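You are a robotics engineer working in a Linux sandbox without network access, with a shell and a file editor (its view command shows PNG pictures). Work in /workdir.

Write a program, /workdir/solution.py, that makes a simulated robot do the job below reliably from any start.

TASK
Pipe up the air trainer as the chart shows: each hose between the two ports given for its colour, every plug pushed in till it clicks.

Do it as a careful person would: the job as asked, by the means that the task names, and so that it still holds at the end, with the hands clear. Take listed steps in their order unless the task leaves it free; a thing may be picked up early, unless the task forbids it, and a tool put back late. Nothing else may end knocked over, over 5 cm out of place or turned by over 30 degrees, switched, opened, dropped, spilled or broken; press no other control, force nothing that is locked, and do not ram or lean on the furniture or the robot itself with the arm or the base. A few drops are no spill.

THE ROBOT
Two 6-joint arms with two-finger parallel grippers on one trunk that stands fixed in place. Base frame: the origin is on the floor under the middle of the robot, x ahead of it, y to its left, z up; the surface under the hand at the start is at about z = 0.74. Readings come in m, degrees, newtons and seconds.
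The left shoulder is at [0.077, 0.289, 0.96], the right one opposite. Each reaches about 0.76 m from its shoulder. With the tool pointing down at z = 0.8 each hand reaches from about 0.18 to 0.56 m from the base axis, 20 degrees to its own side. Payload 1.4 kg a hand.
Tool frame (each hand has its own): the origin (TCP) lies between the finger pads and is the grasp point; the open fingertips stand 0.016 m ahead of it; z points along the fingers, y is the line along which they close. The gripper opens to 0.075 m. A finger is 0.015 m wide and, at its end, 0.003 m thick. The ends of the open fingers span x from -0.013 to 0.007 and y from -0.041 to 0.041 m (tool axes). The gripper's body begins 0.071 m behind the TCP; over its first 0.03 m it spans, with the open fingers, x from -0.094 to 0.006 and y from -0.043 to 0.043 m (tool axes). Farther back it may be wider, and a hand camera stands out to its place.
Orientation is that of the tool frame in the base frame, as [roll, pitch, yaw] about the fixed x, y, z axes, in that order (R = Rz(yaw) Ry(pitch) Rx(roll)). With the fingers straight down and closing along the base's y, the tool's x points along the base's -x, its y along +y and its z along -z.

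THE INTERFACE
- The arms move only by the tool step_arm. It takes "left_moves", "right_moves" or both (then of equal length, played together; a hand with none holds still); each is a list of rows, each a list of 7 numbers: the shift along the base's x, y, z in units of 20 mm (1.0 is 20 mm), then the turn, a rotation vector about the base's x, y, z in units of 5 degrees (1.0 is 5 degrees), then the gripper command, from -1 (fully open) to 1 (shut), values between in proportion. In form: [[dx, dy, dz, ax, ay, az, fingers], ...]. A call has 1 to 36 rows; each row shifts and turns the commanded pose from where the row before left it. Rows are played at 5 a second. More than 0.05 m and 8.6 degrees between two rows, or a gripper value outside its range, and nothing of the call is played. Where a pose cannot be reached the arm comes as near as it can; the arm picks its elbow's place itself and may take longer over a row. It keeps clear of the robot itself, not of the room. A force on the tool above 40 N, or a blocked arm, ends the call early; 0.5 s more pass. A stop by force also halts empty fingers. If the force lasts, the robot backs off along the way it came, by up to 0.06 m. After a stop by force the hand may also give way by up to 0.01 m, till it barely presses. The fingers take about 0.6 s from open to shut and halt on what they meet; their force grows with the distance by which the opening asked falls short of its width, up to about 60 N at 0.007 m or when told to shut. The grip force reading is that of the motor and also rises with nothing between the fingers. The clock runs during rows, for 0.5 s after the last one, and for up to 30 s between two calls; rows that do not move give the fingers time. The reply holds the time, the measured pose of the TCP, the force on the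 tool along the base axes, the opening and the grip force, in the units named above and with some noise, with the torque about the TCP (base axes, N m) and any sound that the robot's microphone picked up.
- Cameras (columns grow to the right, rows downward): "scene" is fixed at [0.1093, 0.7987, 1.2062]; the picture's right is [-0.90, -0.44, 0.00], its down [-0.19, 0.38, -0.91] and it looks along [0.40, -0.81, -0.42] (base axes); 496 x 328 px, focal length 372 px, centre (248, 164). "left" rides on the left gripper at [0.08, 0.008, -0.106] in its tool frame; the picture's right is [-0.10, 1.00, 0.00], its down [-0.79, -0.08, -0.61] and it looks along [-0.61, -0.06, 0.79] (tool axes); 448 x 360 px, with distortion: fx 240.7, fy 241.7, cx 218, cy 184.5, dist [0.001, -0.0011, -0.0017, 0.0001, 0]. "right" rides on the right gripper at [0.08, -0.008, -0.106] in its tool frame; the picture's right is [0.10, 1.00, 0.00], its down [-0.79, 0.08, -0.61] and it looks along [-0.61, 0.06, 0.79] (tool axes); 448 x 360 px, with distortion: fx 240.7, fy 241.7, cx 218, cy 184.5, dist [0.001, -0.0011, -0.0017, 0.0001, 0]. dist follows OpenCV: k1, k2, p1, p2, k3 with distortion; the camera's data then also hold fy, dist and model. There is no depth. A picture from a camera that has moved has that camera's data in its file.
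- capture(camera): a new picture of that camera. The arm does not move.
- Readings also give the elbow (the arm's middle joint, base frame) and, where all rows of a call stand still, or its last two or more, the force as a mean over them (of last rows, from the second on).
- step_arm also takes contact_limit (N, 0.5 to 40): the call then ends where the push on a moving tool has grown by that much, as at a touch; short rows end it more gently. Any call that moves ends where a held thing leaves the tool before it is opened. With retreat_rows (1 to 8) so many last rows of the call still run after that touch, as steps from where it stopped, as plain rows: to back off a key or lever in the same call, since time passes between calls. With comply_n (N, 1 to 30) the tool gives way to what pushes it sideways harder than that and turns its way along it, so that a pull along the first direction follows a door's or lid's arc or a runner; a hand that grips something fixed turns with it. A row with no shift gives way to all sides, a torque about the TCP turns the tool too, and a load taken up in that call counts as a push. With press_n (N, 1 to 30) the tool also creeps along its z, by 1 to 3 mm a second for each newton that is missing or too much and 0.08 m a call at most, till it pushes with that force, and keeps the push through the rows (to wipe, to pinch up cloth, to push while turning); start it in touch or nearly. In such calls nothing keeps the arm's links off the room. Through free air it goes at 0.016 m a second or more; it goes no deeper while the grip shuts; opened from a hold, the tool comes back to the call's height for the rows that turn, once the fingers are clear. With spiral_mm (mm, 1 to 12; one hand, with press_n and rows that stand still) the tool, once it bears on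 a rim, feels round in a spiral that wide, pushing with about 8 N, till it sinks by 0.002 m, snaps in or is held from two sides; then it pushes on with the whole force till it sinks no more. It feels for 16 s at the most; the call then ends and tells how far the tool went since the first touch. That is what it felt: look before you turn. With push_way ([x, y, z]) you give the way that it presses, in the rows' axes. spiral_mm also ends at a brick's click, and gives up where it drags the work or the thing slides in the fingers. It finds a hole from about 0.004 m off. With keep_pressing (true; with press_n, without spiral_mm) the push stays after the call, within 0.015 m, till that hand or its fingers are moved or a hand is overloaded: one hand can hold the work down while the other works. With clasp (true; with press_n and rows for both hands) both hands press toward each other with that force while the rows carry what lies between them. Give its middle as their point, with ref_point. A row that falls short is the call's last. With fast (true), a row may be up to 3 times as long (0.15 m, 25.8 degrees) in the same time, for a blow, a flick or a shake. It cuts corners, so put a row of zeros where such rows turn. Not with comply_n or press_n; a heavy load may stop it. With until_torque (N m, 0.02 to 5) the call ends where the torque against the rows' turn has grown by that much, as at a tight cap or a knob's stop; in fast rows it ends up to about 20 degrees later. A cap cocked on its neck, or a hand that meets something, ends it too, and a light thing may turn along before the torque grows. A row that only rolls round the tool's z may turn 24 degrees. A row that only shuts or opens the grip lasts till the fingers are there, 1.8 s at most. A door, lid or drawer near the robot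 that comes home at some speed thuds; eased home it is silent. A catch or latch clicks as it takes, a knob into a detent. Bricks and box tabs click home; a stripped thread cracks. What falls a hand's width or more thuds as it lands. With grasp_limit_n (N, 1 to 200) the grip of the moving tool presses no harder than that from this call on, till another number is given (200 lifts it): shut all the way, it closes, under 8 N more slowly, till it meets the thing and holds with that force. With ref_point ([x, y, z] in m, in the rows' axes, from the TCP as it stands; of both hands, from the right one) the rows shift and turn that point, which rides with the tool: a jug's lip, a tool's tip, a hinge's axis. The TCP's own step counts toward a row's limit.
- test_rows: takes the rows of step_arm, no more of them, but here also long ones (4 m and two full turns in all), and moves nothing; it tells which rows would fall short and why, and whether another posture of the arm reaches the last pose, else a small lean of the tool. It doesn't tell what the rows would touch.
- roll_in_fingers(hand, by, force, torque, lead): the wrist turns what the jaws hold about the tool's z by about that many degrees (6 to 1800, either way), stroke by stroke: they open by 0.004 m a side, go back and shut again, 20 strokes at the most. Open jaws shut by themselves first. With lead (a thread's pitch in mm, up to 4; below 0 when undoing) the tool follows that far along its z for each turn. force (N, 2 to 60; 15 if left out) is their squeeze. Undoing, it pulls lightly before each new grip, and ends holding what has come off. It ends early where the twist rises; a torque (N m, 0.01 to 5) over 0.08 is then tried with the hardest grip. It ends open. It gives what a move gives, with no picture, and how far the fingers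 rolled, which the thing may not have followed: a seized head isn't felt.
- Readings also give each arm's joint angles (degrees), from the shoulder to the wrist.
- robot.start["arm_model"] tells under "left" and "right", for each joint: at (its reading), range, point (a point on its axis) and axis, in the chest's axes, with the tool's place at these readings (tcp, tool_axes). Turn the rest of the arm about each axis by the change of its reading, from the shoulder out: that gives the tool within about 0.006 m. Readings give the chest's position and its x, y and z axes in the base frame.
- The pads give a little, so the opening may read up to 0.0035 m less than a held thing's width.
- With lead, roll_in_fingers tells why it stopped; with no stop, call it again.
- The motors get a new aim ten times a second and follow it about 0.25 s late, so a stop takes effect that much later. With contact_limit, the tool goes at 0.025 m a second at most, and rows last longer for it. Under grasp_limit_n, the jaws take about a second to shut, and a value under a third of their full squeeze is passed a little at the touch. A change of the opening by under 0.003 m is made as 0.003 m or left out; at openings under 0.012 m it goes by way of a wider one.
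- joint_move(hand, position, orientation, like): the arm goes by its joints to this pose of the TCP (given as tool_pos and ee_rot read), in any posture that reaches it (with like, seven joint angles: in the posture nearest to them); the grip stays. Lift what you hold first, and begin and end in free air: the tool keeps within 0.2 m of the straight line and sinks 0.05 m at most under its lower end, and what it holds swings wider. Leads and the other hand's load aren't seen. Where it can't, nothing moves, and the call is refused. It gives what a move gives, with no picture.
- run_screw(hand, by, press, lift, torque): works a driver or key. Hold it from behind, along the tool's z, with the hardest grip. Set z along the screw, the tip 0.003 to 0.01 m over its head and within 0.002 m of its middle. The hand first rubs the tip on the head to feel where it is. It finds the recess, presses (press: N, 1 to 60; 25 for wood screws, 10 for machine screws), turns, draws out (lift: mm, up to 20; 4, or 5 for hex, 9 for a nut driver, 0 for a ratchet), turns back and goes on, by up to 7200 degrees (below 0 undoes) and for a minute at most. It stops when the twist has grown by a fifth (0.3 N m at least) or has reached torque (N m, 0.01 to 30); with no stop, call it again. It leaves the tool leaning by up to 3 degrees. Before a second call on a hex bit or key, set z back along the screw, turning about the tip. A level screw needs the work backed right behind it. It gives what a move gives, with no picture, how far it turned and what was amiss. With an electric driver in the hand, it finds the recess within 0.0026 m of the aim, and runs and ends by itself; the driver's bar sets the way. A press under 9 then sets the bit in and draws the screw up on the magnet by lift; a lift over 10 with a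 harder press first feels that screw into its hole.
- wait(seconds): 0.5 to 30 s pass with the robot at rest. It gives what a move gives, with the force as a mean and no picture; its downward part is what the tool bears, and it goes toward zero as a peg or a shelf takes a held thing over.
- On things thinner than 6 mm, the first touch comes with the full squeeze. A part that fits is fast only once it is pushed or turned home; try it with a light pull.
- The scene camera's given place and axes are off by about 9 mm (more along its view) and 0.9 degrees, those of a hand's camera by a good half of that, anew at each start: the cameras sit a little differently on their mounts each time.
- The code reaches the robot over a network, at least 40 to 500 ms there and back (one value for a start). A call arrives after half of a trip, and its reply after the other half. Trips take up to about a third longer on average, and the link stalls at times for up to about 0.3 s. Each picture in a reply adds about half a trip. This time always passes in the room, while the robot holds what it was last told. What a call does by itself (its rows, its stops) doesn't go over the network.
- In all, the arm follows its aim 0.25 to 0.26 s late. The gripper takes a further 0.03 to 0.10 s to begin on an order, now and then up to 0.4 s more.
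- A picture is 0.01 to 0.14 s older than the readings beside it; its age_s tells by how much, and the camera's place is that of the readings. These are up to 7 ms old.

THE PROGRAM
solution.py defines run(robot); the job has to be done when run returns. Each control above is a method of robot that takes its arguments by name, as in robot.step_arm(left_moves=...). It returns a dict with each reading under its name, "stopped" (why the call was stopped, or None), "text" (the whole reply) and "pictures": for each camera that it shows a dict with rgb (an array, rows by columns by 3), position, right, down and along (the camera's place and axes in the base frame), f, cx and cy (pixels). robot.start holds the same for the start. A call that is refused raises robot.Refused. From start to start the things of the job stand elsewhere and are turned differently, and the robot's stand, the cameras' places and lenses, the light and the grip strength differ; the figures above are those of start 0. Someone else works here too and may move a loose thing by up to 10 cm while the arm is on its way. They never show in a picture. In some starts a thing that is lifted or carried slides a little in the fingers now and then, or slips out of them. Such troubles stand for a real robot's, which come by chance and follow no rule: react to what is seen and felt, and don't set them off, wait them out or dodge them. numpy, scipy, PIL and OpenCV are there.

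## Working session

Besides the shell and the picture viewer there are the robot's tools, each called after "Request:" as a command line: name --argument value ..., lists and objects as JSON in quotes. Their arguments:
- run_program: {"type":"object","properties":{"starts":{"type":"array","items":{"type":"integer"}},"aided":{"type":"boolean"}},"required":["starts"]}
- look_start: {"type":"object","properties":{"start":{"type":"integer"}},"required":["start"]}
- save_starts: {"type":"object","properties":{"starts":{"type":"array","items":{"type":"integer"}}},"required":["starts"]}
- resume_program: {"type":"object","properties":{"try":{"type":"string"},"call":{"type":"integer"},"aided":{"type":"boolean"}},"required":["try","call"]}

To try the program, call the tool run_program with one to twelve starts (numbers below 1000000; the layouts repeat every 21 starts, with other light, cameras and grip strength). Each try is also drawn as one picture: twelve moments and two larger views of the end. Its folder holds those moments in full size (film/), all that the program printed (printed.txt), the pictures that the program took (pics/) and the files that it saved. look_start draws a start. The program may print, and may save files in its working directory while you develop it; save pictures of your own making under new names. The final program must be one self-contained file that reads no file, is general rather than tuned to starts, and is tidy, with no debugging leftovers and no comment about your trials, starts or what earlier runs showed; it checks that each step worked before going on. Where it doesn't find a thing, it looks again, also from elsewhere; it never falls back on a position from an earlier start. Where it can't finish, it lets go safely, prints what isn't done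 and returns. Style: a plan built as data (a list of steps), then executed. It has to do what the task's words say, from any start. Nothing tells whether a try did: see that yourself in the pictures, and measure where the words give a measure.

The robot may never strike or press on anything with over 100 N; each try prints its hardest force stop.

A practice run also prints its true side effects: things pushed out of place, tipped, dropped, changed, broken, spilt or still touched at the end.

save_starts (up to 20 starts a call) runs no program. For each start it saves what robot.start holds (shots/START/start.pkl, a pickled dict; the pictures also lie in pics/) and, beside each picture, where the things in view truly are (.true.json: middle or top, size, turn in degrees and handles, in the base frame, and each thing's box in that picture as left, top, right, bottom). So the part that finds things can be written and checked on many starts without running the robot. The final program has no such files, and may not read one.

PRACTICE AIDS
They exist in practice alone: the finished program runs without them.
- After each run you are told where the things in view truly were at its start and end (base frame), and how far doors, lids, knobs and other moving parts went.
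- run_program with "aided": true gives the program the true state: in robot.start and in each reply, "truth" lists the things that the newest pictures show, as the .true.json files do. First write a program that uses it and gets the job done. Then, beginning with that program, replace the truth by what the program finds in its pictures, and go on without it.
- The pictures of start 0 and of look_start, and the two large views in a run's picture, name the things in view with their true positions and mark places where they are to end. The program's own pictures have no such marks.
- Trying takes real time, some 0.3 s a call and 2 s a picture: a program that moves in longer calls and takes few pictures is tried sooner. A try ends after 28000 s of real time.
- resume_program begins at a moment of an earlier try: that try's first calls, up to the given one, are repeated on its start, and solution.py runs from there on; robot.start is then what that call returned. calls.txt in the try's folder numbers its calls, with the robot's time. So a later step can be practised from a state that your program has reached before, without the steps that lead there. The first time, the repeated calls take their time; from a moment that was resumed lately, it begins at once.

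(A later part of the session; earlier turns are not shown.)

```bash
cd /workdir && ls && wc -l src/*.py && cat src/a_geom.py src/b_arm.py
```

```text
build.sh
dev
old
pics
runs
shots
solution.py
src
start0
tmp
tools_montage.py
v.sh
   81 src/a_geom.py
   55 src/b_arm.py
  164 src/c_view.py
   45 src/d_board.py
  153 src/e_plug.py
  217 src/f_rig.py
  638 src/g_job.py
 1353 total
from collections import namedtuple

import cv2
import numpy as np
from scipy import ndimage
from scipy.spatial.transform import Rotation

UP = np.array([0.0, 0.0, 1.0])


# ---------------------------------------------------------------- geometry

def rotv(v):
    return Rotation.from_rotvec(v).as_matrix()


def logr(R):
    return Rotation.from_matrix(R).as_rotvec()


def norm(v):
    return np.linalg.norm(v, axis=-1)


def unit(v):
    v = np.asarray(v, float)
    return v / norm(v)[..., None]


def dot(a, b):
    return (a * b).sum(-1)


def wrap(a):
    return (a + np.pi) % (2 * np.pi) - np.pi


def heading(deg):
    """Level unit vector at that azimuth."""
    a = np.radians(deg)
    return np.stack([np.cos(a), np.sin(a), np.zeros_like(a)], -1)


def azimuth(v):
    return np.degrees(np.arctan2(v[..., 1], v[..., 0]))


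def tool(az, lean):
    """Tool axes with the fingers leaning from straight down toward the azimuth az (degrees)."""
    return rotv(UP * np.radians(az)) @ rotv([0, -np.radians(lean), 0]) @ np.diag([-1.0, 1.0, -1.0])


class Pose:
    """A rigid frame: origin p and axes R."""

    def __init__(self, p, R):
        self.p, self.R = np.asarray(p, float), np.asarray(R, float)

    def __call__(self, points):
        return np.asarray(points) @ self.R.T + self.p

    def __mul__(self, other):
        return Pose(self(other.p), self.R @ other.R)

    def __add__(self, shift):
        return Pose(self.p + shift, self.R)

    def inv(self):
        return Pose(-self.R.T @ self.p, self.R.T)

    def nudged(self, step):
        """Shifted by step[:3] and turned by step[3:] in its own axes."""
        return self * Pose(step[:3], rotv(step[3:]))

    def offset_to(self, other):
        """The step that nudges this frame onto the other."""
        return np.r_[self.R.T @ (other.p - self.p), logr(self.R.T @ other.R)]



ORIGIN = Pose(np.zeros(3), np.eye(3))

class Arm:
    """Kinematics of one arm, from the model that the robot gives at the start."""

    def __init__(self, start, side):
        model, used = start["arm_model"][side], [0, 1, 3, 4, 5, 6]
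        chest = np.array(start["chest position"])
        self.home, self.limits = (np.radians(np.array(model[k])[used]) for k in ("at", "range"))
        self.points, self.axes = np.array(model["point"])[used] + chest, unit(np.array(model["axis"])[used])
        self.tool = Pose(model["tcp"] + chest, Rotation.from_matrix(np.array(model["tool_axes"]).T).as_matrix())
        P, A = self.points, self.axes
        wrist = P[4] + A[4] * dot(P[5] - P[4], A[4])
        self.wrist, self.base = self.tool.inv()(wrist), np.r_[P[0, :2], P[1, 2]]
        flat = [complex(dot(b - a, np.cross(A[1], UP)), b[2] - a[2])
                for a, b in zip([self.base, *P[1:4]], [*P[1:4], wrist])]
        self.shoulder, self.links = flat[0], np.abs(flat[1:])
        self.zero = self._angles(self.tool)[0]
        self.sign = np.array([np.sign(wrap(self._angles(self.forward(self.home + 0.05 * e))[0] - self.zero) @ e)
                              for e in np.eye(6)])

    def _frames(self, q):
        frames = [ORIGIN]
        for point, R in zip(self.points, rotv(self.axes * (q - self.home)[:, None])):
            frames.append(frames[-1] * Pose(point - R @ point, R))
        return frames

    def forward(self, q):
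        return self._frames(q)[-1] * self.tool

    def jacobian(self, q):
        frames = self._frames(q)
        tcp = frames[-1](self.tool.p)
        return np.array([np.r_[np.cross(f.R @ a, tcp - f(p)), f.R @ a]
                         for f, p, a in zip(frames, self.points, self.axes)]).T

    def _angles(self, pose):
        wrist = pose(self.wrist) - self.base
        out = heading(azimuth(wrist))
        z = pose.R[:, 2]
        yaw, pitch = np.arcsin(np.clip(dot(z, np.cross(UP, out)), -1, 1)), np.arctan2(z[2], dot(z, out))
        a, b, c = self.links
        v = dot(wrist, out) + 1j * wrist[2] - self.shoulder - c * np.exp(1j * pitch)
        upper = np.angle(v) + np.arccos(np.clip((a * a + abs(v) ** 2 - b * b) / (2 * a * abs(v)), -1, 1))
        fore = np.angle(v - a * np.exp(1j * upper))
        across = out * np.sin(pitch) - UP * np.cos(pitch)
        roll = np.arctan2(dot(np.cross(across, pose.R[:, 0]), z), dot(across, pose.R[:, 0]))
        return np.array([np.radians(azimuth(wrist)), upper, fore - upper, pitch - fore, yaw, roll]), a + b - abs(v)

    def inverse(self, pose):
        """Joint angles for a tool pose, and the least room left: degrees to a limit, or mm to full stretch."""
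        angles, spare = self._angles(pose)
        middle = self.limits.mean(1)
        q = middle + wrap(self.home + self.sign * (angles - self.zero) - middle)
        return q, min(np.degrees(np.abs(self.limits - middle[:, None])[:, 0] - np.abs(q - middle)).min(), spare * 1000)
```

```bash
cd /workdir && cat src/f_rig.py
```

```text
# ---------------------------------------------------------------- the robot

TIP = np.array([0.005, 0, 0.016])  # the fingertips' corner that the hand's camera sees, in the tool frame
FINGER_END = np.array([[-0.013, 0, 0.016], [0.007, 0, 0.016]])
JOINT_STIFFNESS = np.array([300, 300, 300, 10, 10, 10])
WIDE = 0.075


class Trouble(Exception):
    """A step did not work out."""


class Hand:
    """One arm with its gripper and camera."""

    def __init__(self, start, side, slot):
        self.side, self.arm, self.slot = side, Arm(start, side), slot
        self.outward = 1 if side == "left" else -1
        self.held = None  # the pose, in the tool frame, of the plug between the fingers
        self.note(start)
        self.aim, self.asked = self.read, self.gap
        self.posture = self.arm.inverse(self.read)[0]  # at the last sight of the trainer
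        self.mount = self.read.inv() * View(start["pictures"][side], self.gap).stated
        self.anchor = self.arm.jacobian(self.arm.inverse(Pose(self.arm.base + [0.3, 0, -0.1], tool(0, 0)))[0])[:3]

    def note(self, reply):
        turn = Rotation.from_euler("xyz", reply[self.side + "_ee_rot"], degrees=True)
        self.read = Pose(reply[self.side + "_tool_pos"], turn.as_matrix())
        self.gap = reply[self.side + "_opening"]
        if self.gap < 0.009:
            self.held = None

    def radial(self, point):
        return azimuth(point - self.arm.base)


class Rig:
    """Moves the hands to true poses, learning from its pictures how far the readings are off.

    The estimate holds the trainer's place and turn, then for each hand its joints' offsets, a shift of
    the whole arm and the error of the camera's mount.
    """

    def __init__(self, robot):
        self.robot, self.sounds = robot, set()
        self.hands = [Hand(robot.start, side, 4 + 15 * i) for i, side in enumerate(("left", "right"))]
        per_hand = np.r_[np.radians([0.4] * 3 + [3] * 3), [0.004] * 6, np.radians([0.4] * 3)]
        self.estimate = np.r_[0.53, 0, 0.74, 0, np.zeros(30)]
        self.covariance = np.diag(np.r_[0.1, 0.1, 0.01, 0.3, per_hand, per_hand] ** 2)

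    def board(self, estimate=None):
        x = self.estimate if estimate is None else estimate
        return Pose(x[:3], rotv(UP * x[3]))

    def true(self, hand, read=None, estimate=None):
        """Where the tool truly is at this reading."""
        x = (self.estimate if estimate is None else estimate)[hand.slot:]
        return hand.arm.forward(hand.arm.inverse(read or hand.read)[0] + x[:6]) + (x[6:9] - hand.anchor @ x[:6])

    def mount(self, hand, estimate=None):
        return hand.mount.nudged((self.estimate if estimate is None else estimate)[hand.slot + 9:hand.slot + 15])

    def joints(self, hand, pose):
        """The joint readings at which the tool truly has this pose, and the room left there."""
        x = self.estimate[hand.slot:]
        q, room = hand.arm.inverse(pose + (hand.anchor @ x[:6] - x[6:9]))
        q = q - x[:6]
        return q, min(room, np.degrees(min((q - hand.arm.limits[:, 0]).min(), (hand.arm.limits[:, 1] - q).min())))

    def learn(self, misfit, noise):
        """Kalman update that drives misfit(estimate) toward zero; a misfit far beyond belief is left out."""
        now = misfit(self.estimate)
        H = np.array([(misfit(self.estimate + 1e-5 * e) - now) / 1e-5 for e in np.eye(len(self.estimate))]).T
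        weight = np.linalg.inv(H @ self.covariance @ H.T + noise)
        if now @ weight @ now > 60:
            return False
        gain = self.covariance @ H.T @ weight
        self.estimate = self.estimate - gain @ now
        self.covariance = self.covariance - gain @ H @ self.covariance
        return True

    def capture(self, hand):
        view = View(self.listen(self.robot.capture(camera=hand.side))["pictures"][hand.side], hand.gap)
        view.read = view.stated * hand.mount.inv()
        view.camera = self.true(hand, view.read) * self.mount(hand)
        view.trainer = None
        return view

    def sight(self, hand, view, fit):
        """Learns from the trainer's pose in a picture."""
        def misfit(x):
            return fit.pose.offset_to((self.true(hand, view.read, x) * self.mount(hand, x)).inv() * self.board(x))
        posture, drift = hand.arm.inverse(view.read)[0], np.zeros(len(self.estimate))
        drift[hand.slot + 3:hand.slot + 9] = np.repeat([0.01, 0.002], 3) ** 2 * (0.08 + norm(posture - hand.posture))
        self.covariance += np.diag(drift)
        hand.posture = posture
        if self.learn(misfit, 3 * fit.covariance + np.diag(np.r_[[0.0003] * 3, [0.002] * 3] ** 2)):
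            view.camera, view.trainer = self.true(hand, view.read) * self.mount(hand), fit.pose

    def look(self, hand):
        view = self.capture(hand)
        fit = fit_trainer(view, [view.camera.inv() * self.board()], 36)
        if fit:
            self.sight(hand, view, fit)
        return view

    def play(self, aims, **options):
        """Commands the hands to their lists of poses, one a row; tells whether all rows were played."""
        for first in range(0, max(map(len, aims.values())), 36):
            ways = {hand: [hand.aim] + poses[first:first + 36] for hand, poses in aims.items()}
            rows = {hand.side + "_moves": [
                np.r_[(b.p - a.p) / 0.02, np.degrees(logr(b.R @ a.R.T)) / 5, 1 - 2 * hand.asked / WIDE].tolist()
                for a, b in zip(way, way[1:])] for hand, way in ways.items()}
            holding = [hand for hand in aims if hand.held]
            reply = self.note(self.robot.step_arm(**rows, **options))
            short = reply["stopped"] or "out of reach" in reply["text"]
            for hand, way in ways.items():
                hand.aim = hand.read if short else way[-1]
                if "row's line" in reply["text"]:
                    line = unit(way[-1].p - way[0].p)
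                    hand.aim = way[-1] + line * dot(hand.read.p - way[-1].p, line)
            if not all(hand.held for hand in holding):
                raise Trouble("a plug has slipped out of the fingers")
            if short:
                return False
        return True

    def note(self, reply):
        for hand in self.hands:
            hand.note(reply)
        return self.listen(reply)

    def listen(self, reply):
        for line in reply["text"].splitlines():
            if line.startswith("heard"):
                self.sounds.update(sound for sound in ("snap", "pop") if sound in line)
        return reply

    def wait(self, seconds):
        self.note(self.robot.wait(seconds=seconds))

    def rows(self, ways, pace):
        """Commanded poses on the joints' straight ways through these joint readings; eased when the pace is slow."""
        ways = {hand: np.array([hand.arm.inverse(hand.aim)[0], *way]) for hand, way in ways.items()}
        legs = len(next(iter(ways.values()))) - 1

        def poses(hand, times):
            return [hand.arm.forward(q) for q in
                    np.array([np.interp(times, range(legs + 1), joint) for joint in ways[hand].T]).T]

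        fine, cost = np.linspace(0, legs, 12 * legs + 1), 1e-6
        for hand in ways:
            way = poses(hand, fine)
            steps = np.array([a.offset_to(b) for a, b in zip(way, way[1:])])
            cost = np.maximum(cost, np.maximum(norm(steps[:, :3]) / 0.045, norm(steps[:, 3:]) / np.radians(7.7)))
        done = np.linspace(0, 1, int(cost.sum() / pace) + 2)[1:]
        if pace < 0.65:
            done = done * done * (3 - 2 * done)
        times = np.interp(done * cost.sum(), np.r_[0, cost.cumsum()], fine)
        return {hand: poses(hand, times) for hand in ways}

    def go(self, ways, pace=1.0):
        """Moves the hands together through their lists of true poses."""
        solved = {hand: [self.joints(hand, pose) for pose in poses] for hand, poses in ways.items()}
        if min(room for way in solved.values() for _, room in way) < 0:
            raise Trouble("a pose is out of reach")
        aims = self.rows({hand: [q for q, _ in way] for hand, way in solved.items()}, pace)
        if not self.play({hand: way + way[-1:] for hand, way in aims.items()}):
            raise Trouble("an arm was stopped on its way")

    def adjust(self, hand, pose, tolerance=0.001):
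        """Moves straight to a true pose close by, taking up what the soft joints leave."""
        for _ in range(3):
            now = self.true(hand)
            shift, turn = pose.p - now.p, logr(pose.R @ now.R.T)
            if norm(shift) < tolerance and norm(turn) < 0.015:
                return
            count = int(max(norm(shift) / 0.012, norm(turn) / 0.07)) + 1
            aims = [Pose(hand.aim.p + shift * t, rotv(turn * t) @ hand.aim.R) for t in np.arange(1, count + 1) / count]
            if not self.play({hand: aims + aims[-1:]}):
                raise Trouble("an arm was stopped while it was lining up")

    def grip(self, hand, gap):
        hand.asked, hand.held = gap, None
        self.play({hand: [hand.aim] * 3})

    def loaded(self, hand, aim, force):
        """The command under which the soft joints, held at the aim, press straight down with this force."""
        q = hand.arm.inverse(aim)[0]
        return hand.arm.forward(q - force * hand.arm.jacobian(q)[2] / JOINT_STIFFNESS)

    def raised(self, hand, pose, height):
        """A pose above this one, leaning no more differently than the arm needs."""
        for turn in (0, 6, -6, 12, -12, 20, -20, 30, -30, 45):
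            high = Pose(np.r_[pose.p[:2], max(pose.p[2], height)], pose.R @ rotv([0, -np.radians(turn), 0]))
            if self.joints(hand, high)[1] > 4:
                return high
        return Pose(np.r_[pose.p[:2], max(pose.p[2], height)], tool(hand.radial(pose.p), 30))


def hand_points(gap):
    """Spheres (centre in the tool frame, radius) that outline the fingers, the palm and the camera."""
    spheres = [(0.08, 0, -0.106, 0.026)] + [(0.08 - 0.07 * t, 0, -0.106 - 0.02 * t, 0.005) for t in (0.3, 0.5, 0.7)]
    for t in np.linspace(0, 1, 11):
        for x, z in ((0.004, 0.016 - 0.087 * t), (-0.093 * t - 0.001, 0.016 - 0.071 * t)):
            spheres += [(x, s * (gap / 2 + w), z, 0) for s in (-1, 1) for w in (0, 0.003 + 0.028 * t ** 1.3)]
    spheres += [(x, y, z, 0) for x in (0.006, -0.094) for y in np.linspace(-0.05, 0.05, 9) for z in (-0.075, -0.1)]
    spheres += [(-0.044, 0, z, 0.045) for z in (-0.125, -0.166)]
    return np.array(spheres)[:, :3], np.array(spheres)[:, 3]


def hands_apart(one, other):
    """Least distance between two hands at these poses."""
    points, radii = hand_points(0.03)
    return (norm(one(points)[:, None] - other(points)) - radii - radii[:, None]).min()
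```

```bash
cd /workdir && cat src/g_job.py
```

```text
# ---------------------------------------------------------------- the job

# The chart: each hose's two ports in the order of plugging, with the hand that has the easier way to each.
CHART = {"red": {"main valve PILOT": "left", "button OUT": "right"},
         "blue": {"main valve IN": "right", "supply A": "left"},
         "yellow": {"main valve OUT": "right", "cylinder IN": "left"},
         "green": {"button IN": "right", "supply B": "left"}}
GRASP_GAP = 0.030
REGRASP_GAP = 0.026
HOVER = 0.045  # of the fingertips over a lying plug, for a last look
TRAVEL = 0.22  # height over the table for moves across it
TRIES = 5
INWARD = 65  # how far the hands turn toward each other when they work together

Grasp = namedtuple("Grasp", "merit hand plug lean turn")


def hose_length(colour):
    """Between its plugs: the ports' distance and the two bends."""
    return norm(np.subtract(*(PORTS[port] for port in CHART[colour]))) + 0.15


def ready(hand):
    """Whether the hand holds a plug in a way that lets it plug it in."""
    return hand.held is not None and 45 < angle_of(hand.held) < 68


def tilted(R, az, angle):
    """The axes R with their upper side tipped toward the azimuth."""
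    return rotv(heading(az + 90) * np.radians(angle)) @ R


class Job:
    def __init__(self, robot):
        self.rig = Rig(robot)
        self.hands = self.rig.hands
        self.plugged = {}  # the ports that have a plug in them, and whether it has clicked
        self.loose = {colour: [] for colour in CHART}

    @property
    def table(self):
        return self.rig.estimate[2]

    def port(self, name):
        return self.rig.board()(PORTS[name])

    def other(self, hand):
        return self.hands[hand is self.hands[0]]

    def hand_for(self, colour, port):
        return self.hands[CHART[colour][port] == "right"]

    def open_ports(self, colour):
        return [port for port in CHART[colour] if port not in self.plugged]

    # ------------------------------------------------------------ room to move

    def clearance(self, pose, gap, apart=None):
        """Least distance from a hand at this pose to the trainer and the plugs, but for one plug or port apart."""
        points, radii = hand_points(gap)
        points = pose(points)
        boxes = np.array(TRAINER.bounds + [PORTS[port] + [[-0.008, -0.008, 0], [0.008, 0.008, 0.07]]
                                           for port in self.plugged if port != apart])
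        local = self.rig.board().inv()(points)[:, None]
        distance = norm(np.maximum(np.maximum(boxes[:, 0] - local, local - boxes[:, 1]), 0)).min(1)
        for plug in sum(self.loose.values(), []):
            if plug is not apart:
                beads = plug(np.outer(np.linspace(0.005, 0.04, 6), UP))
                distance = np.minimum(distance, norm(points[:, None] - beads).min(1) - PLUG_RADIUS)
        return (distance - radii).min()

    def travel(self, hand, pose, gap):
        """Takes an empty hand to a true pose; the other hand makes way first."""
        other = self.other(hand)
        if other.held is None and norm(other.read.p - pose.p) < 0.6:
            self.park(other)
        self.cross(hand, pose, gap)

    def cross(self, hand, pose, gap):
        """Up, across and down; the fingers move only once they are clear."""
        rig, now = self.rig, self.rig.true(hand)
        way = [rig.raised(hand, end, self.table + TRAVEL) for end in (now, pose)] + [pose]
        if now.p[2] < self.table + 0.15:
            lift = now + UP * 0.03
            rig.go({hand: [lift] * bool(rig.joints(hand, lift)[1] > 0) + [way.pop(0)]})
        hand.asked = gap
        rig.go({hand: way})

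    def rise(self, hands):
        """Takes hands that are down among the plugs straight up."""
        now = {hand: self.rig.true(hand) for hand in hands}
        ways = {hand: [self.rig.raised(hand, pose, self.table + 0.17)] for hand, pose in now.items()
                if pose.p[2] < self.table + 0.16 and self.rig.board().inv()(pose.p)[0] > -0.1}
        if ways:
            self.rig.go(ways, 0.6)

    def park(self, hand):
        spot = np.r_[hand.arm.base[:2] + [0.24, 0.06 * hand.outward], self.table + 0.26]
        if norm(self.rig.true(hand).p - spot) > 0.04:
            self.cross(hand, Pose(spot, tool(hand.radial(spot), 20)), 0.02)

    # ------------------------------------------------------------ looking

    def look(self, hand):
        """A picture, which also renews what is known of the loose plugs in it."""
        view = self.rig.look(hand)
        for colour, known in self.loose.items():
            found = [plug for plug in lying_plugs(view, colour, self.table + PLUG_RADIUS) if self.on_table(view, plug)]
            self.loose[colour] = found + [
                plug for plug in known if all(norm(plug.p - new.p) > 0.02 for new in found)
                and not view.shows(view.pixels(view.camera.inv()(plug([[0, 0, 0], [0, 0, 0.06]]))), 15).all()]
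        return view

    def on_table(self, view, plug):
        """Tells a plug on the table from the trainer's coloured parts, the plugs in it and the chart."""
        board = self.rig.board().inv()
        eye, middle = board(view.camera.p), board(plug(MIDDLE))
        way = unit(middle - eye)
        sleeves = np.array([PORTS[port] + UP * z - eye for port in self.plugged for z in (0.01, 0.025, 0.04)] + [UP])
        return (middle[0] < 0.11 and TRAINER.first_hit(eye, way[None])[0] < 0
                and norm(np.cross(sleeves, way)).min() > 0.012)

    def viewpoint(self, hand, spot):
        """A pose from which the hand's camera has this spot of the table in the clear part of its picture."""
        az = hand.radial(spot)
        poses = [Pose(np.r_[spot[:2], self.table + 0.2] - heading(az) * back, tool(az, lean))
                 for back, lean in ((0, 0), (0.02, 5), (0.04, 12), (0.07, 20), (0.11, 28), (0.15, 35))]
        return next((pose for pose in poses if self.rig.joints(hand, pose)[1] > 4), None)

    def search(self, colour):
        """Looks over the table till a plug of that colour is found that a hand can take."""
        board = self.rig.board()
        spots = [board([x, y * side, 0]) for x, y in ((-0.12, 0.36), (0.02, 0.33), (-0.06, 0.5), (-0.2, 0.15))
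                 for side in (1, -1)]
        for spot in spots:
            if self.grasps(colour):
                return
            hand = min(self.hands, key=lambda hand: norm(spot - hand.arm.base))
            pose = self.viewpoint(hand, spot)
            if pose:
                self.travel(hand, pose, 0.004)
                self.look(hand)
        if not self.grasps(colour):
            raise Trouble(f"no {colour} plug is to be seen that a hand can take")

    def find_trainer(self):
        rig = self.rig
        for shift in (0.05, -0.05, 0.15, -0.15):
            hand = self.hands[shift < 0]
            spot = np.array([0.46, shift, self.table + 0.22])
            self.travel(hand, Pose(spot, tool(hand.radial(spot) / 2, 22)), 0.004)
            view = rig.capture(hand)
            blobs, _, stats, centres = cv2.connectedComponentsWithStats(np.uint8(tint(view.rgb, "teal") > 0.45))
            guesses = []
            for index in np.argsort(-stats[1:, 4])[:3] + 1:
                ray = view.camera.R @ view.rays(centres[index])
                button = view.camera.p + ray * (self.table + BUTTON[2] - view.camera.p[2]) / ray[2]
                turns = rotv(np.outer(np.radians([0, -12, 12, -24, 24]), UP))
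                guesses += [view.camera.inv() * Pose(button - R @ BUTTON, R) for R in turns if 0.25 < button[0] < 0.7]
            fit = fit_trainer(view, guesses, 12)
            if fit and fit.share > 0.75 and fit.count > 400:
                seen = view.camera * fit.pose
                rig.estimate[[0, 1, 3]] = *seen.p[:2], np.radians(azimuth(seen.R[:, 0]))
                rig.sight(hand, view, fit)
                if view.trainer:
                    return
        raise Trouble("the trainer is not to be seen")

    def calibrate(self, side):
        """Finds the open fingertips in the hand's own picture, over the bare table before the trainer."""
        rig, hand = self.rig, self.hands[side == "right"]
        for y in (0.16, 0.1, 0.22, 0.28):
            spot = np.array([0.3, y * hand.outward, self.table + 0.12])
            self.travel(hand, Pose(spot, tool(hand.radial(spot), -15)), WIDE)
            view = self.look(hand)
            tips = TIP + np.outer([-1, 1], [0, hand.gap / 2 + 0.0015, 0])
            seen = [fingertip(view, near) for near in view.pixels(rig.mount(hand).inv()(tips))]
            if all(tip is not None for tip in seen) and rig.learn(
                    lambda x: (view.pixels(rig.mount(hand, x).inv()(tips)) - seen).ravel(), np.eye(4) * 0.4 ** 2):
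                break
        else:
            raise Trouble(f"the {side} fingertips are not to be seen")
        for x, y, lean in ((-0.06, 0.13, 15), (-0.06, 0.33, 12)):
            spot = rig.board()([x, y * hand.outward, 0.2])
            self.travel(hand, Pose(spot, tool(hand.radial(spot), lean)), 0.004)
            self.look(hand)

    # ------------------------------------------------------------ taking a hose from the table

    def grasp_pose(self, plug, lean, turn):
        """The fingertips on the table astride the sleeve; turn is 0 or 180, for a hand turned end for end."""
        az = azimuth(plug.R[:, 2])
        R = tool(az + turn, lean)
        tcp = plug(MIDDLE) - R @ FINGER_END.mean(0)
        return Pose(np.r_[tcp[:2], self.table - (FINGER_END @ R[2]).min()], R)

    def rate(self, hand, plug, lean, turn):
        """A grasp with its merit, which is above zero where the hand reaches it and has room."""
        pose = self.grasp_pose(plug, lean, turn)
        room = min(self.rig.joints(hand, pose + UP * z)[1] for z in (0, HOVER))
        merit = min(room - 2, 12) / 12
        if merit > 0:
            merit = min(merit, (self.clearance(pose, GRASP_GAP, plug) - 0.001) / 0.012)
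        return Grasp(merit, hand, plug, lean, turn)

    def grasps(self, colour):
        """The ways to take a lying plug of that colour, best first."""
        grasps = [self.rate(hand, plug, lean, turn) for plug in self.loose[colour] for hand in self.hands
                  for lean in (-20, -10, 0, 10, 20, 30) for turn in (0, 180)]
        return sorted((g for g in grasps if g.merit > 0), key=lambda g: g.lean / 100 + g.turn / 200 - g.merit)

    def fetch(self, colour):
        """Gets hold of the hose: from the table, or out of its first port if the other plug was lost."""
        if not self.open_ports(colour) or any(hand.held for hand in self.hands):
            return
        plugged = [port for port in CHART[colour] if port in self.plugged]
        if plugged:
            self.unplug(colour, plugged[0])
        else:
            self.pick_up(colour)

    def pick_up(self, colour):
        self.search(colour)
        rig, (_, hand, known, lean, turn) = self.rig, self.grasps(colour)[0]
        self.travel(hand, self.grasp_pose(known, lean, turn) + UP * HOVER, GRASP_GAP)
        self.look(hand)
        plug = min(self.loose[colour], key=lambda new: norm(new.p - known.p), default=None)
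        if plug is None or norm(plug.p - known.p) > 0.025 or self.rate(hand, plug, lean, turn).merit < -0.15:
            raise Trouble(f"the {colour} plug does not lie as expected")
        pose = self.grasp_pose(plug, lean, turn)
        rig.adjust(hand, pose + UP * 0.018, 0.0015)
        self.touch_down(hand, pose)
        self.loose[colour] = []
        self.close_on(hand, plug, colour)
        now = rig.true(hand)
        spot = np.r_[now.p[:2], self.hang_spot()[2]]
        spot += (hand.arm.base - spot) * [1, 1, 0] * max(0, 1 - 0.4 / norm((spot - hand.arm.base)[:2]))
        high = self.holding_pose(hand, colour, spot, hand.radial(spot))
        rig.go({hand: [rig.raised(hand, now, now.p[2] + 0.04), high]}, 0.4)

    def touch_down(self, hand, pose):
        """Lowers the hand till the fingertips meet the table, which they should at this pose."""
        for _ in range(3):
            drop = self.rig.true(hand).p[2] - pose.p[2] + 0.006
            count = int(drop / 0.004) + 1
            self.rig.play({hand: [hand.aim + UP * -drop * (k + 1) / count for k in range(count)]}, contact_limit=7)
            if self.rig.true(hand).p[2] < pose.p[2] + 0.004:
                return
        raise Trouble("the fingers met something above the table")

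    def close_on(self, hand, plug, colour):
        held, opening = squeezed(self.rig.true(hand).inv() * plug), hand.asked
        self.rig.grip(hand, 0)
        if not 0.011 < hand.gap < 0.017:
            self.rig.grip(hand, opening)
            raise Trouble(f"the fingers missed the {colour} plug")
        hand.held = held

    def check_hold(self, hand, view, colour):
        """Puts the held plug's pose right along its axis by the picture."""
        shift = hand.held and sleeve_start(view, self.rig.mount(hand).inv() * hand.held, colour)
        if shift is None:
            self.rig.grip(hand, WIDE)
            raise Trouble(f"the {colour} plug is not in the fingers")
        hand.held += hand.held.R[:, 2] * shift

    # ------------------------------------------------------------ taking a hanging plug

    def hang_spot(self):
        """Where a plug is made to hang: before the trainer, between the hands."""
        return np.array([self.rig.estimate[0] - 0.16, 0, self.table + 0.145])

    def holding_pose(self, hand, colour, spot=None, az=None):
        """The pose from which the hose's other plug hangs at the spot.

        The hand is rolled so that the hose leaves it sideways: a tighter bend would leave a kink.
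        """
        R = tool(-INWARD * hand.outward if az is None else az, 85) @ rotv(UP * np.radians(100 * hand.outward))
        end = ((self.hang_spot() if spot is None else spot) + UP * (hose_length(colour) + 0.006)
               - heading(azimuth(R @ hand.held.R[:, 2])) * 0.028)
        return Pose(end - R @ hand.held(UP * PLUG_LENGTH), R)

    def abreast(self):
        """Both hands side by side, each with its plug."""
        spots = [self.hang_spot() + [0, 0.07 * hand.outward, 0.12] for hand in self.hands]
        return {hand: [Pose(spot, tool(-52 * hand.outward, 60))] for hand, spot in zip(self.hands, spots)}

    def hand_over(self, colour):
        """Gives each hand a plug, held ready for plugging in: each in turn takes the one that hangs from the other."""
        for _ in range(3):
            if len(self.open_ports(colour)) < 2 or all(map(ready, self.hands)):
                return
            holder = max(self.hands, key=lambda hand: (ready(hand), hand.held is not None))
            taker = self.other(holder)
            if holder.held is None:
                raise Trouble(f"the {colour} hose was dropped")
            if taker.held:
                self.let_hang(holder, taker, colour)
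            elif norm(self.rig.true(holder).p - self.holding_pose(holder, colour).p) > 0.02:
< truncated lines 301-338 >
...e for taking it that way.

        The pose is within reach, and the palm stays clear of the hose, which passes through the given point.
        """
        rig, options = self.rig, []
        for az in np.arange(10.0, 101, 5):
            frame = plug_at(plug(MIDDLE), plug.R[:, 2], heading(-az * hand.outward))
            for angle in (54, 58, 62, 66):
                pose = frame * in_fingers(angle, 0.008, 0.036).inv()
                room = min(rig.joints(hand, pose + frame.R[:, 0] * back)[1] for back in (0, -0.05))
                if room > 4 and hands_apart(pose, rig.true(self.other(hand))) > 0.025:
                    palm = dot(hose - pose([-0.094, 0, -0.071]), frame.R[:, 0])
                    aside = abs(dot(hose - pose.p, pose.R[:, 1]))
                    options.append((max(0, 0.018 - palm) / 0.003 + max(0, aside - 0.015) / 0.02 + (angle - 54) / 8
                                    + abs(az - 55) / 50 + max(0, 12 - room) / 6, frame, pose))
        if not options:
            raise Trouble("the hanging plug cannot be reached")
        return min(options, key=lambda option: option[0])[1:]

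    def take_hanging(self, hand, colour):
        rig, views = self.rig, []
        for az in (80, 20):
            self.circle(hand, -az * hand.outward)
            views.append(self.at_rest(hand, rig.look(hand), colour))
        plug = next(iter(plugs_near(views, colour, self.hang_spot(), (0.07, 0.07, 0.06))), None)
        if plug is None or plug.R[2, 2] < 0.6:
            raise Trouble(f"the hanging {colour} plug is not to be seen")
        plug, pose = self.side_grasp(hand, plug, hose_at(views, colour, plug([0, 0, 0.07]) + UP * 0.075))
        self.circle(hand, azimuth(plug.R[:, 0]))
        rig.go({hand: [pose + plug.R[:, 0] * -0.045]}, 0.7)
        seen = plug_again(self.at_rest(hand, rig.look(hand), colour), colour, plug)
        if seen is None:
            raise Trouble(f"the hanging {colour} plug has moved")
        rig.adjust(hand, pose + (seen(MIDDLE) - plug(MIDDLE)), 0.002)
        self.close_on(hand, seen, colour)
        self.check_hold(hand, rig.capture(hand), colour)

    # ------------------------------------------------------------ plugging in

    def approach(self, hand, port):
        """The azimuth from which the hand, with its plug, has most room at this port."""
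        options = []
        for az in np.arange(-80.0, 81, 4):
            pose = upright(hand.held, self.port(port) - UP * 0.01, az)
            if min(self.rig.joints(hand, pose + UP * z)[1] for z in (0, 0.1)) > 8 and az * hand.outward < -15:
                free = min(self.clearance(pose + UP * z, GRASP_GAP) for z in (0, 0.03))
                options.append((min(free, 0.014) / 0.014 - abs(az + 40 * hand.outward) / 150, az))
        if not options:
            raise Trouble(f"the {hand.side} hand cannot reach {port}")
        return max(options)[1]

    def standby(self, hand, busy, colour):
        """Where a hand waits with its plug while the other one works at this pose."""
        options = []
        for way in range(100, 181, 10):
            for az in (25, 40, 55):
                tip = busy.p + heading(way * hand.outward) * min(0.2, hose_length(colour) - 0.11) + UP * 0.03
                pose = upright(hand.held, tip, -az * hand.outward)
                if self.rig.joints(hand, pose)[1] > 6:
                    options.append((min(self.clearance(pose + UP * -0.03, 0.02), 0.05)
                                    + min(hands_apart(pose, busy), 0.07), pose))
        if not options:
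            raise Trouble(f"the {hand.side} hand cannot follow")
        return max(options, key=lambda option: option[0])[1]

    def plug_in(self, colour, port):
        """Stands the held plug in its port and lets go of it."""
        if port in self.plugged:
            return
        rig, hand = self.rig, self.hand_for(colour, port)
        other = self.other(hand)
        if not ready(hand):
            raise Trouble(f"the {colour} plug is not held ready")
        az = self.approach(hand, port)
        hover = upright(hand.held, self.port(port) + UP * 0.028 - heading(az) * 0.004, az)
        self.rise(self.hands)
        if other.held:
            ways = self.abreast()
            standby = self.standby(other, hover + UP * -0.02, colour)
            ways[hand] += [hover + UP * 0.11, hover]
            ways[other] += [standby + UP * 0.08, standby]
        else:
            self.park(other)
            ways = {hand: [hover + UP * 0.05, hover]}
        rig.go(ways, 0.6)
        for short in (0.0045, 0.01, -0.001, 0.007):
            for height in (0.008, 0.003):
                self.line_up(hand, colour, self.port(port) + UP * height - heading(az) * short, az)
            rig.sounds.discard("snap")
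            if self.feel_in(hand, port, az) and self.sink(hand, port, az):
                self.plugged[port] = "snap" in rig.sounds
                rig.grip(hand, REGRASP_GAP)
                return
            self.pull_out(hand, port)
            tip = rig.true(hand)(hand.held.p)
            rig.go({hand: [upright(hand.held, np.r_[tip[:2], self.port(port)[2] + 0.02], az)]}, 0.4)
        raise Trouble(f"the {colour} plug did not go into {port}")

    def line_up(self, hand, colour, tip, az):
        """Brings the held plug upright, with its tip to this point."""
        self.check_hold(hand, self.rig.look(hand), colour)
        self.rig.adjust(hand, upright(hand.held, tip, az))

    def tip_offset(self, hand, port):
        """From the port to the held plug's tip, by a new picture."""
        rig, view = self.rig, self.rig.look(hand)
        if view.trainer is None:
            return rig.true(hand)(hand.held.p) - self.port(port)
        return rig.board().R @ (view.trainer.inv()(rig.mount(hand).inv()(hand.held.p)) - PORTS[port])

    def feel_in(self, hand, port, az):
        """Rests the tip on the collar and weaves it forward till it drops; tells whether it did."""
        rig, forward, sideways = self.rig, tool(az, 70)[:, 2], heading(az + 90)
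        tip = self.tip_offset(hand, port)
        aim = hand.aim + UP * -(tip[2] + 0.001)
        for _ in range(7):
            aim += sideways * -0.8 * dot(tip, sideways)
            weave = [aim + sideways * w + forward * 0.0002 * k
                     for k, w in enumerate(np.array([0, 2.5, 5, 0, -5, 0, 4, 0, -3, 0]) / 1000)]
            aim += forward * 0.002
            rig.play({hand: [rig.loaded(hand, each, 1) for each in weave]
                     + [rig.loaded(hand, aim, force) for force in (2.5, 4, 4, 2.5, 1)]})
            tip = self.tip_offset(hand, port)
            if tip[2] < -0.0028:
                return norm(tip[:2]) < 0.011
        return False

    def push(self, hand, R, force):
        """Pushes the held plug down (below zero: pulls it) with the tool turned to R, then eases off."""
        rig = self.rig
        aim = rig.loaded(hand, Pose(hand.read(hand.held.p) - R @ hand.held.p - UP * 0.002 * np.sign(force), R), force)
        aims = rig.rows({hand: [hand.arm.inverse(aim)[0]]}, 0.3)[hand]
        rig.play({hand: aims + [aim + R[:, 1] * w for w in (0.004, -0.004, 0)]})
        rig.play(rig.rows({hand: [hand.arm.inverse(Pose(hand.read.p, R))[0]]}, 0.6))

    def sink(self, hand, port, az):
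        """Pushes the plug, tilted this way and that, till it is deep enough to stand; tells whether the port has it."""
        rig, level = self.rig, hand.aim.R
        for tilt, force in ((0, 10), (4, 10), (-4, 10), (8, 12), (-8, 12), (0, 16)):
            lowest = Pose(self.port(port) - UP * 0.01, tilted(rotv(UP * np.radians(az)), az, tilt)) * hand.held.inv()
            if tilt < 0 and self.clearance(lowest, GRASP_GAP) < 0:
                continue
            self.push(hand, tilted(level, az, tilt), force)
            if "snap" in rig.sounds:
                return True
            if self.tip_offset(hand, port)[2] < -0.008:
                break
        aim, tips = hand.aim, []
        for shift in (0.01, -0.01):
            rig.play({hand: [aim + heading(az + 90) * shift] * 2})
            tips.append(self.tip_offset(hand, port))
        rig.play({hand: [aim]})
        return norm(tips[0] - tips[1]) < 0.0045 and tips[1][2] < -0.005

    def pull_out(self, hand, port):
        level = hand.aim.R
        for force in (3, 6, 9, 12, 15, 18, 21, 24, 27, 30, 33):
            if self.tip_offset(hand, port)[2] > -0.002:
                return
            self.push(hand, level, -force)
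        raise Trouble(f"the plug does not come out of {port}")

    # ------------------------------------------------------------ plugs that stand in their ports

    def steep_grasp(self, hand, port, wanted):
        """The steepest hold of a plug in this port that the hand reaches, and its azimuth, near the wanted one."""
        options = []
        for az in wanted + np.arange(-40, 41, 8):
            for angle in range(22, 47, 4):
                held = in_fingers(angle, 0.004, 0.039)
                pose = upright(held, self.port(port) - UP * 0.01, az)
                if self.rig.joints(hand, pose)[1] > 8 and self.clearance(pose, REGRASP_GAP, port) > 0.004:
                    options.append((angle + abs(az - wanted) / 4, held, az))
                    break
        if not options:
            raise Trouble(f"the {hand.side} hand cannot reach {port}")
        return min(options, key=lambda option: option[0])[1:]

    def straddle(self, hand, colour, port):
        """Sets steep, open fingers astride the plug in a port, for they can push harder; gives the plug's pose."""
        rig, now = self.rig, self.rig.true(hand)
        near = norm(now.p - self.port(port)) < 0.05
        held, az = self.steep_grasp(hand, port, azimuth(now.R[:, 2]) if near else -40 * hand.outward)
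        pose = upright(held, self.port(port) - UP * 0.01, az)
        if not near:
            self.travel(hand, pose + (UP * 0.05 - heading(az) * 0.03), REGRASP_GAP)
            rig.look(hand)
            rig.adjust(hand, pose + (UP * 0.01 - heading(az) * 0.025), 0.002)
        rig.adjust(hand, pose, 0.002)
        view = rig.look(hand)
        plug = Pose(self.port(port) - UP * 0.01, np.eye(3))
        shift = sleeve_start(view, view.camera.inv() * plug, colour)
        if shift is None:
            del self.plugged[port]
            self.withdraw(hand)
            raise Trouble(f"the {colour} plug is not in {port}")
        plug += UP * shift
        rig.adjust(hand, upright(held, plug.p, az), 0.0015)
        return plug

    def withdraw(self, hand):
        """Takes the open hand off a standing plug."""
        now = self.rig.true(hand)
        back = now + heading(azimuth(now.R[:, 2])) * -0.04
        self.rig.go({hand: [now + UP * 0.02, self.rig.raised(hand, back, now.p[2] + 0.11)]}, 0.7)

    def press_home(self, colour, port):
        """Pushes the standing plug till it clicks; it jams unless it is pushed straight, so small tilts are tried."""
        rig, hand = self.rig, self.hand_for(colour, port)
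        for force in (20, 26, 32):
            if self.plugged[port]:
                break
            self.close_on(hand, self.straddle(hand, colour, port), colour)
            level, az = hand.aim.R, azimuth(hand.aim.R[:, 2])
            rig.sounds.discard("snap")
            for way, tilt, less in ((0, 0, 6), (0, 0, 0), (0, 3, 0), (90, 3, 0), (-90, 3, 0), (180, 3, 0)):
                self.push(hand, tilted(level, az + way, tilt), force - less)
                if "snap" in rig.sounds:
                    self.plugged[port] = True
                    break
            rig.grip(hand, REGRASP_GAP)
        if norm(rig.true(hand).p - self.port(port)) < 0.05:
            self.withdraw(hand)
        if not self.plugged[port]:
            raise Trouble(f"the {colour} plug did not click in {port}")

    def unplug(self, colour, port):
        hand = self.hand_for(colour, port)
        self.close_on(hand, self.straddle(hand, colour, port), colour)
        self.pull_out(hand, port)
        del self.plugged[port]
        self.rig.sounds.discard("pop")

    def inspect(self):
        """After a pop, looks at every plug to see which one has come loose."""
        if "pop" not in self.rig.sounds:
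            return
        for colour, ports in CHART.items():
            for port in (port for port in ports if self.plugged.get(port)):
                hand = self.hand_for(colour, port)
                plug = self.straddle(hand, colour, port)
                self.plugged[port] = plug.p[2] < self.port(port)[2] - STEM + 0.0015
                self.withdraw(hand)
        self.rig.sounds.discard("pop")

    # ------------------------------------------------------------ letting go

    def open_empty_hands(self):
        """Fingers that have lost their plug must not pinch the hose."""
        for hand in self.hands:
            if hand.held is None and hand.asked == 0:
                self.rig.grip(hand, GRASP_GAP)

    def put_down(self):
        """Lays what the hands still hold on the table before the trainer."""
        self.rise([hand for hand in self.hands if hand.held])
        spots = {hand: np.r_[self.hang_spot()[0], self.rig.true(hand).p[1], self.table + 0.05]
                 for hand in self.hands if hand.held}
        for hand, spot in spots.items():
            spot[1] = max(spot[1] * hand.outward, 0.07 if len(spots) > 1 else -0.1) * hand.outward
        if spots:
            self.rig.go({hand: [Pose(spot + UP * z, tool(hand.radial(spot), 20)) for z in (0.12, 0)]
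                         for hand, spot in spots.items()}, 0.4)
        for hand in spots:
            self.rig.grip(hand, WIDE)
            self.park(hand)

    def clear_hands(self):
        for hand in self.hands:
            self.park(hand)

    def carry_out(self, stage):
        """Goes through the steps, beginning again after trouble; tells whether it got through."""
        for _ in range(TRIES):
            try:
                self.open_empty_hands()
                for name, *arguments in stage:
                    getattr(self, name)(*arguments)
                return True
            except (Trouble, self.rig.robot.Refused) as trouble:
                print(trouble)
        return False


# Stages of steps. A step that is done already passes at once, so the second round only mends what is amiss.
HOSES = [stage for colour, ports in CHART.items() for stage in (
    [("fetch", colour), ("hand_over", colour),
     *((step, colour, port) for port in ports for step in ("plug_in", "press_home"))],
    [("put_down",)])]
PLAN = [[("calibrate", "left")], [("calibrate", "right")], *HOSES, [("inspect",)], *HOSES, [("clear_hands",)]]


def run(robot):
    job = Job(robot)
    if job.carry_out([("find_trainer",)]):
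        for stage in PLAN:
            job.carry_out(stage)
    for colour, ports in CHART.items():
        for port in ports:
            if not job.plugged.get(port):
                print(f"not done: the {colour} hose is not clicked into {port}")
```

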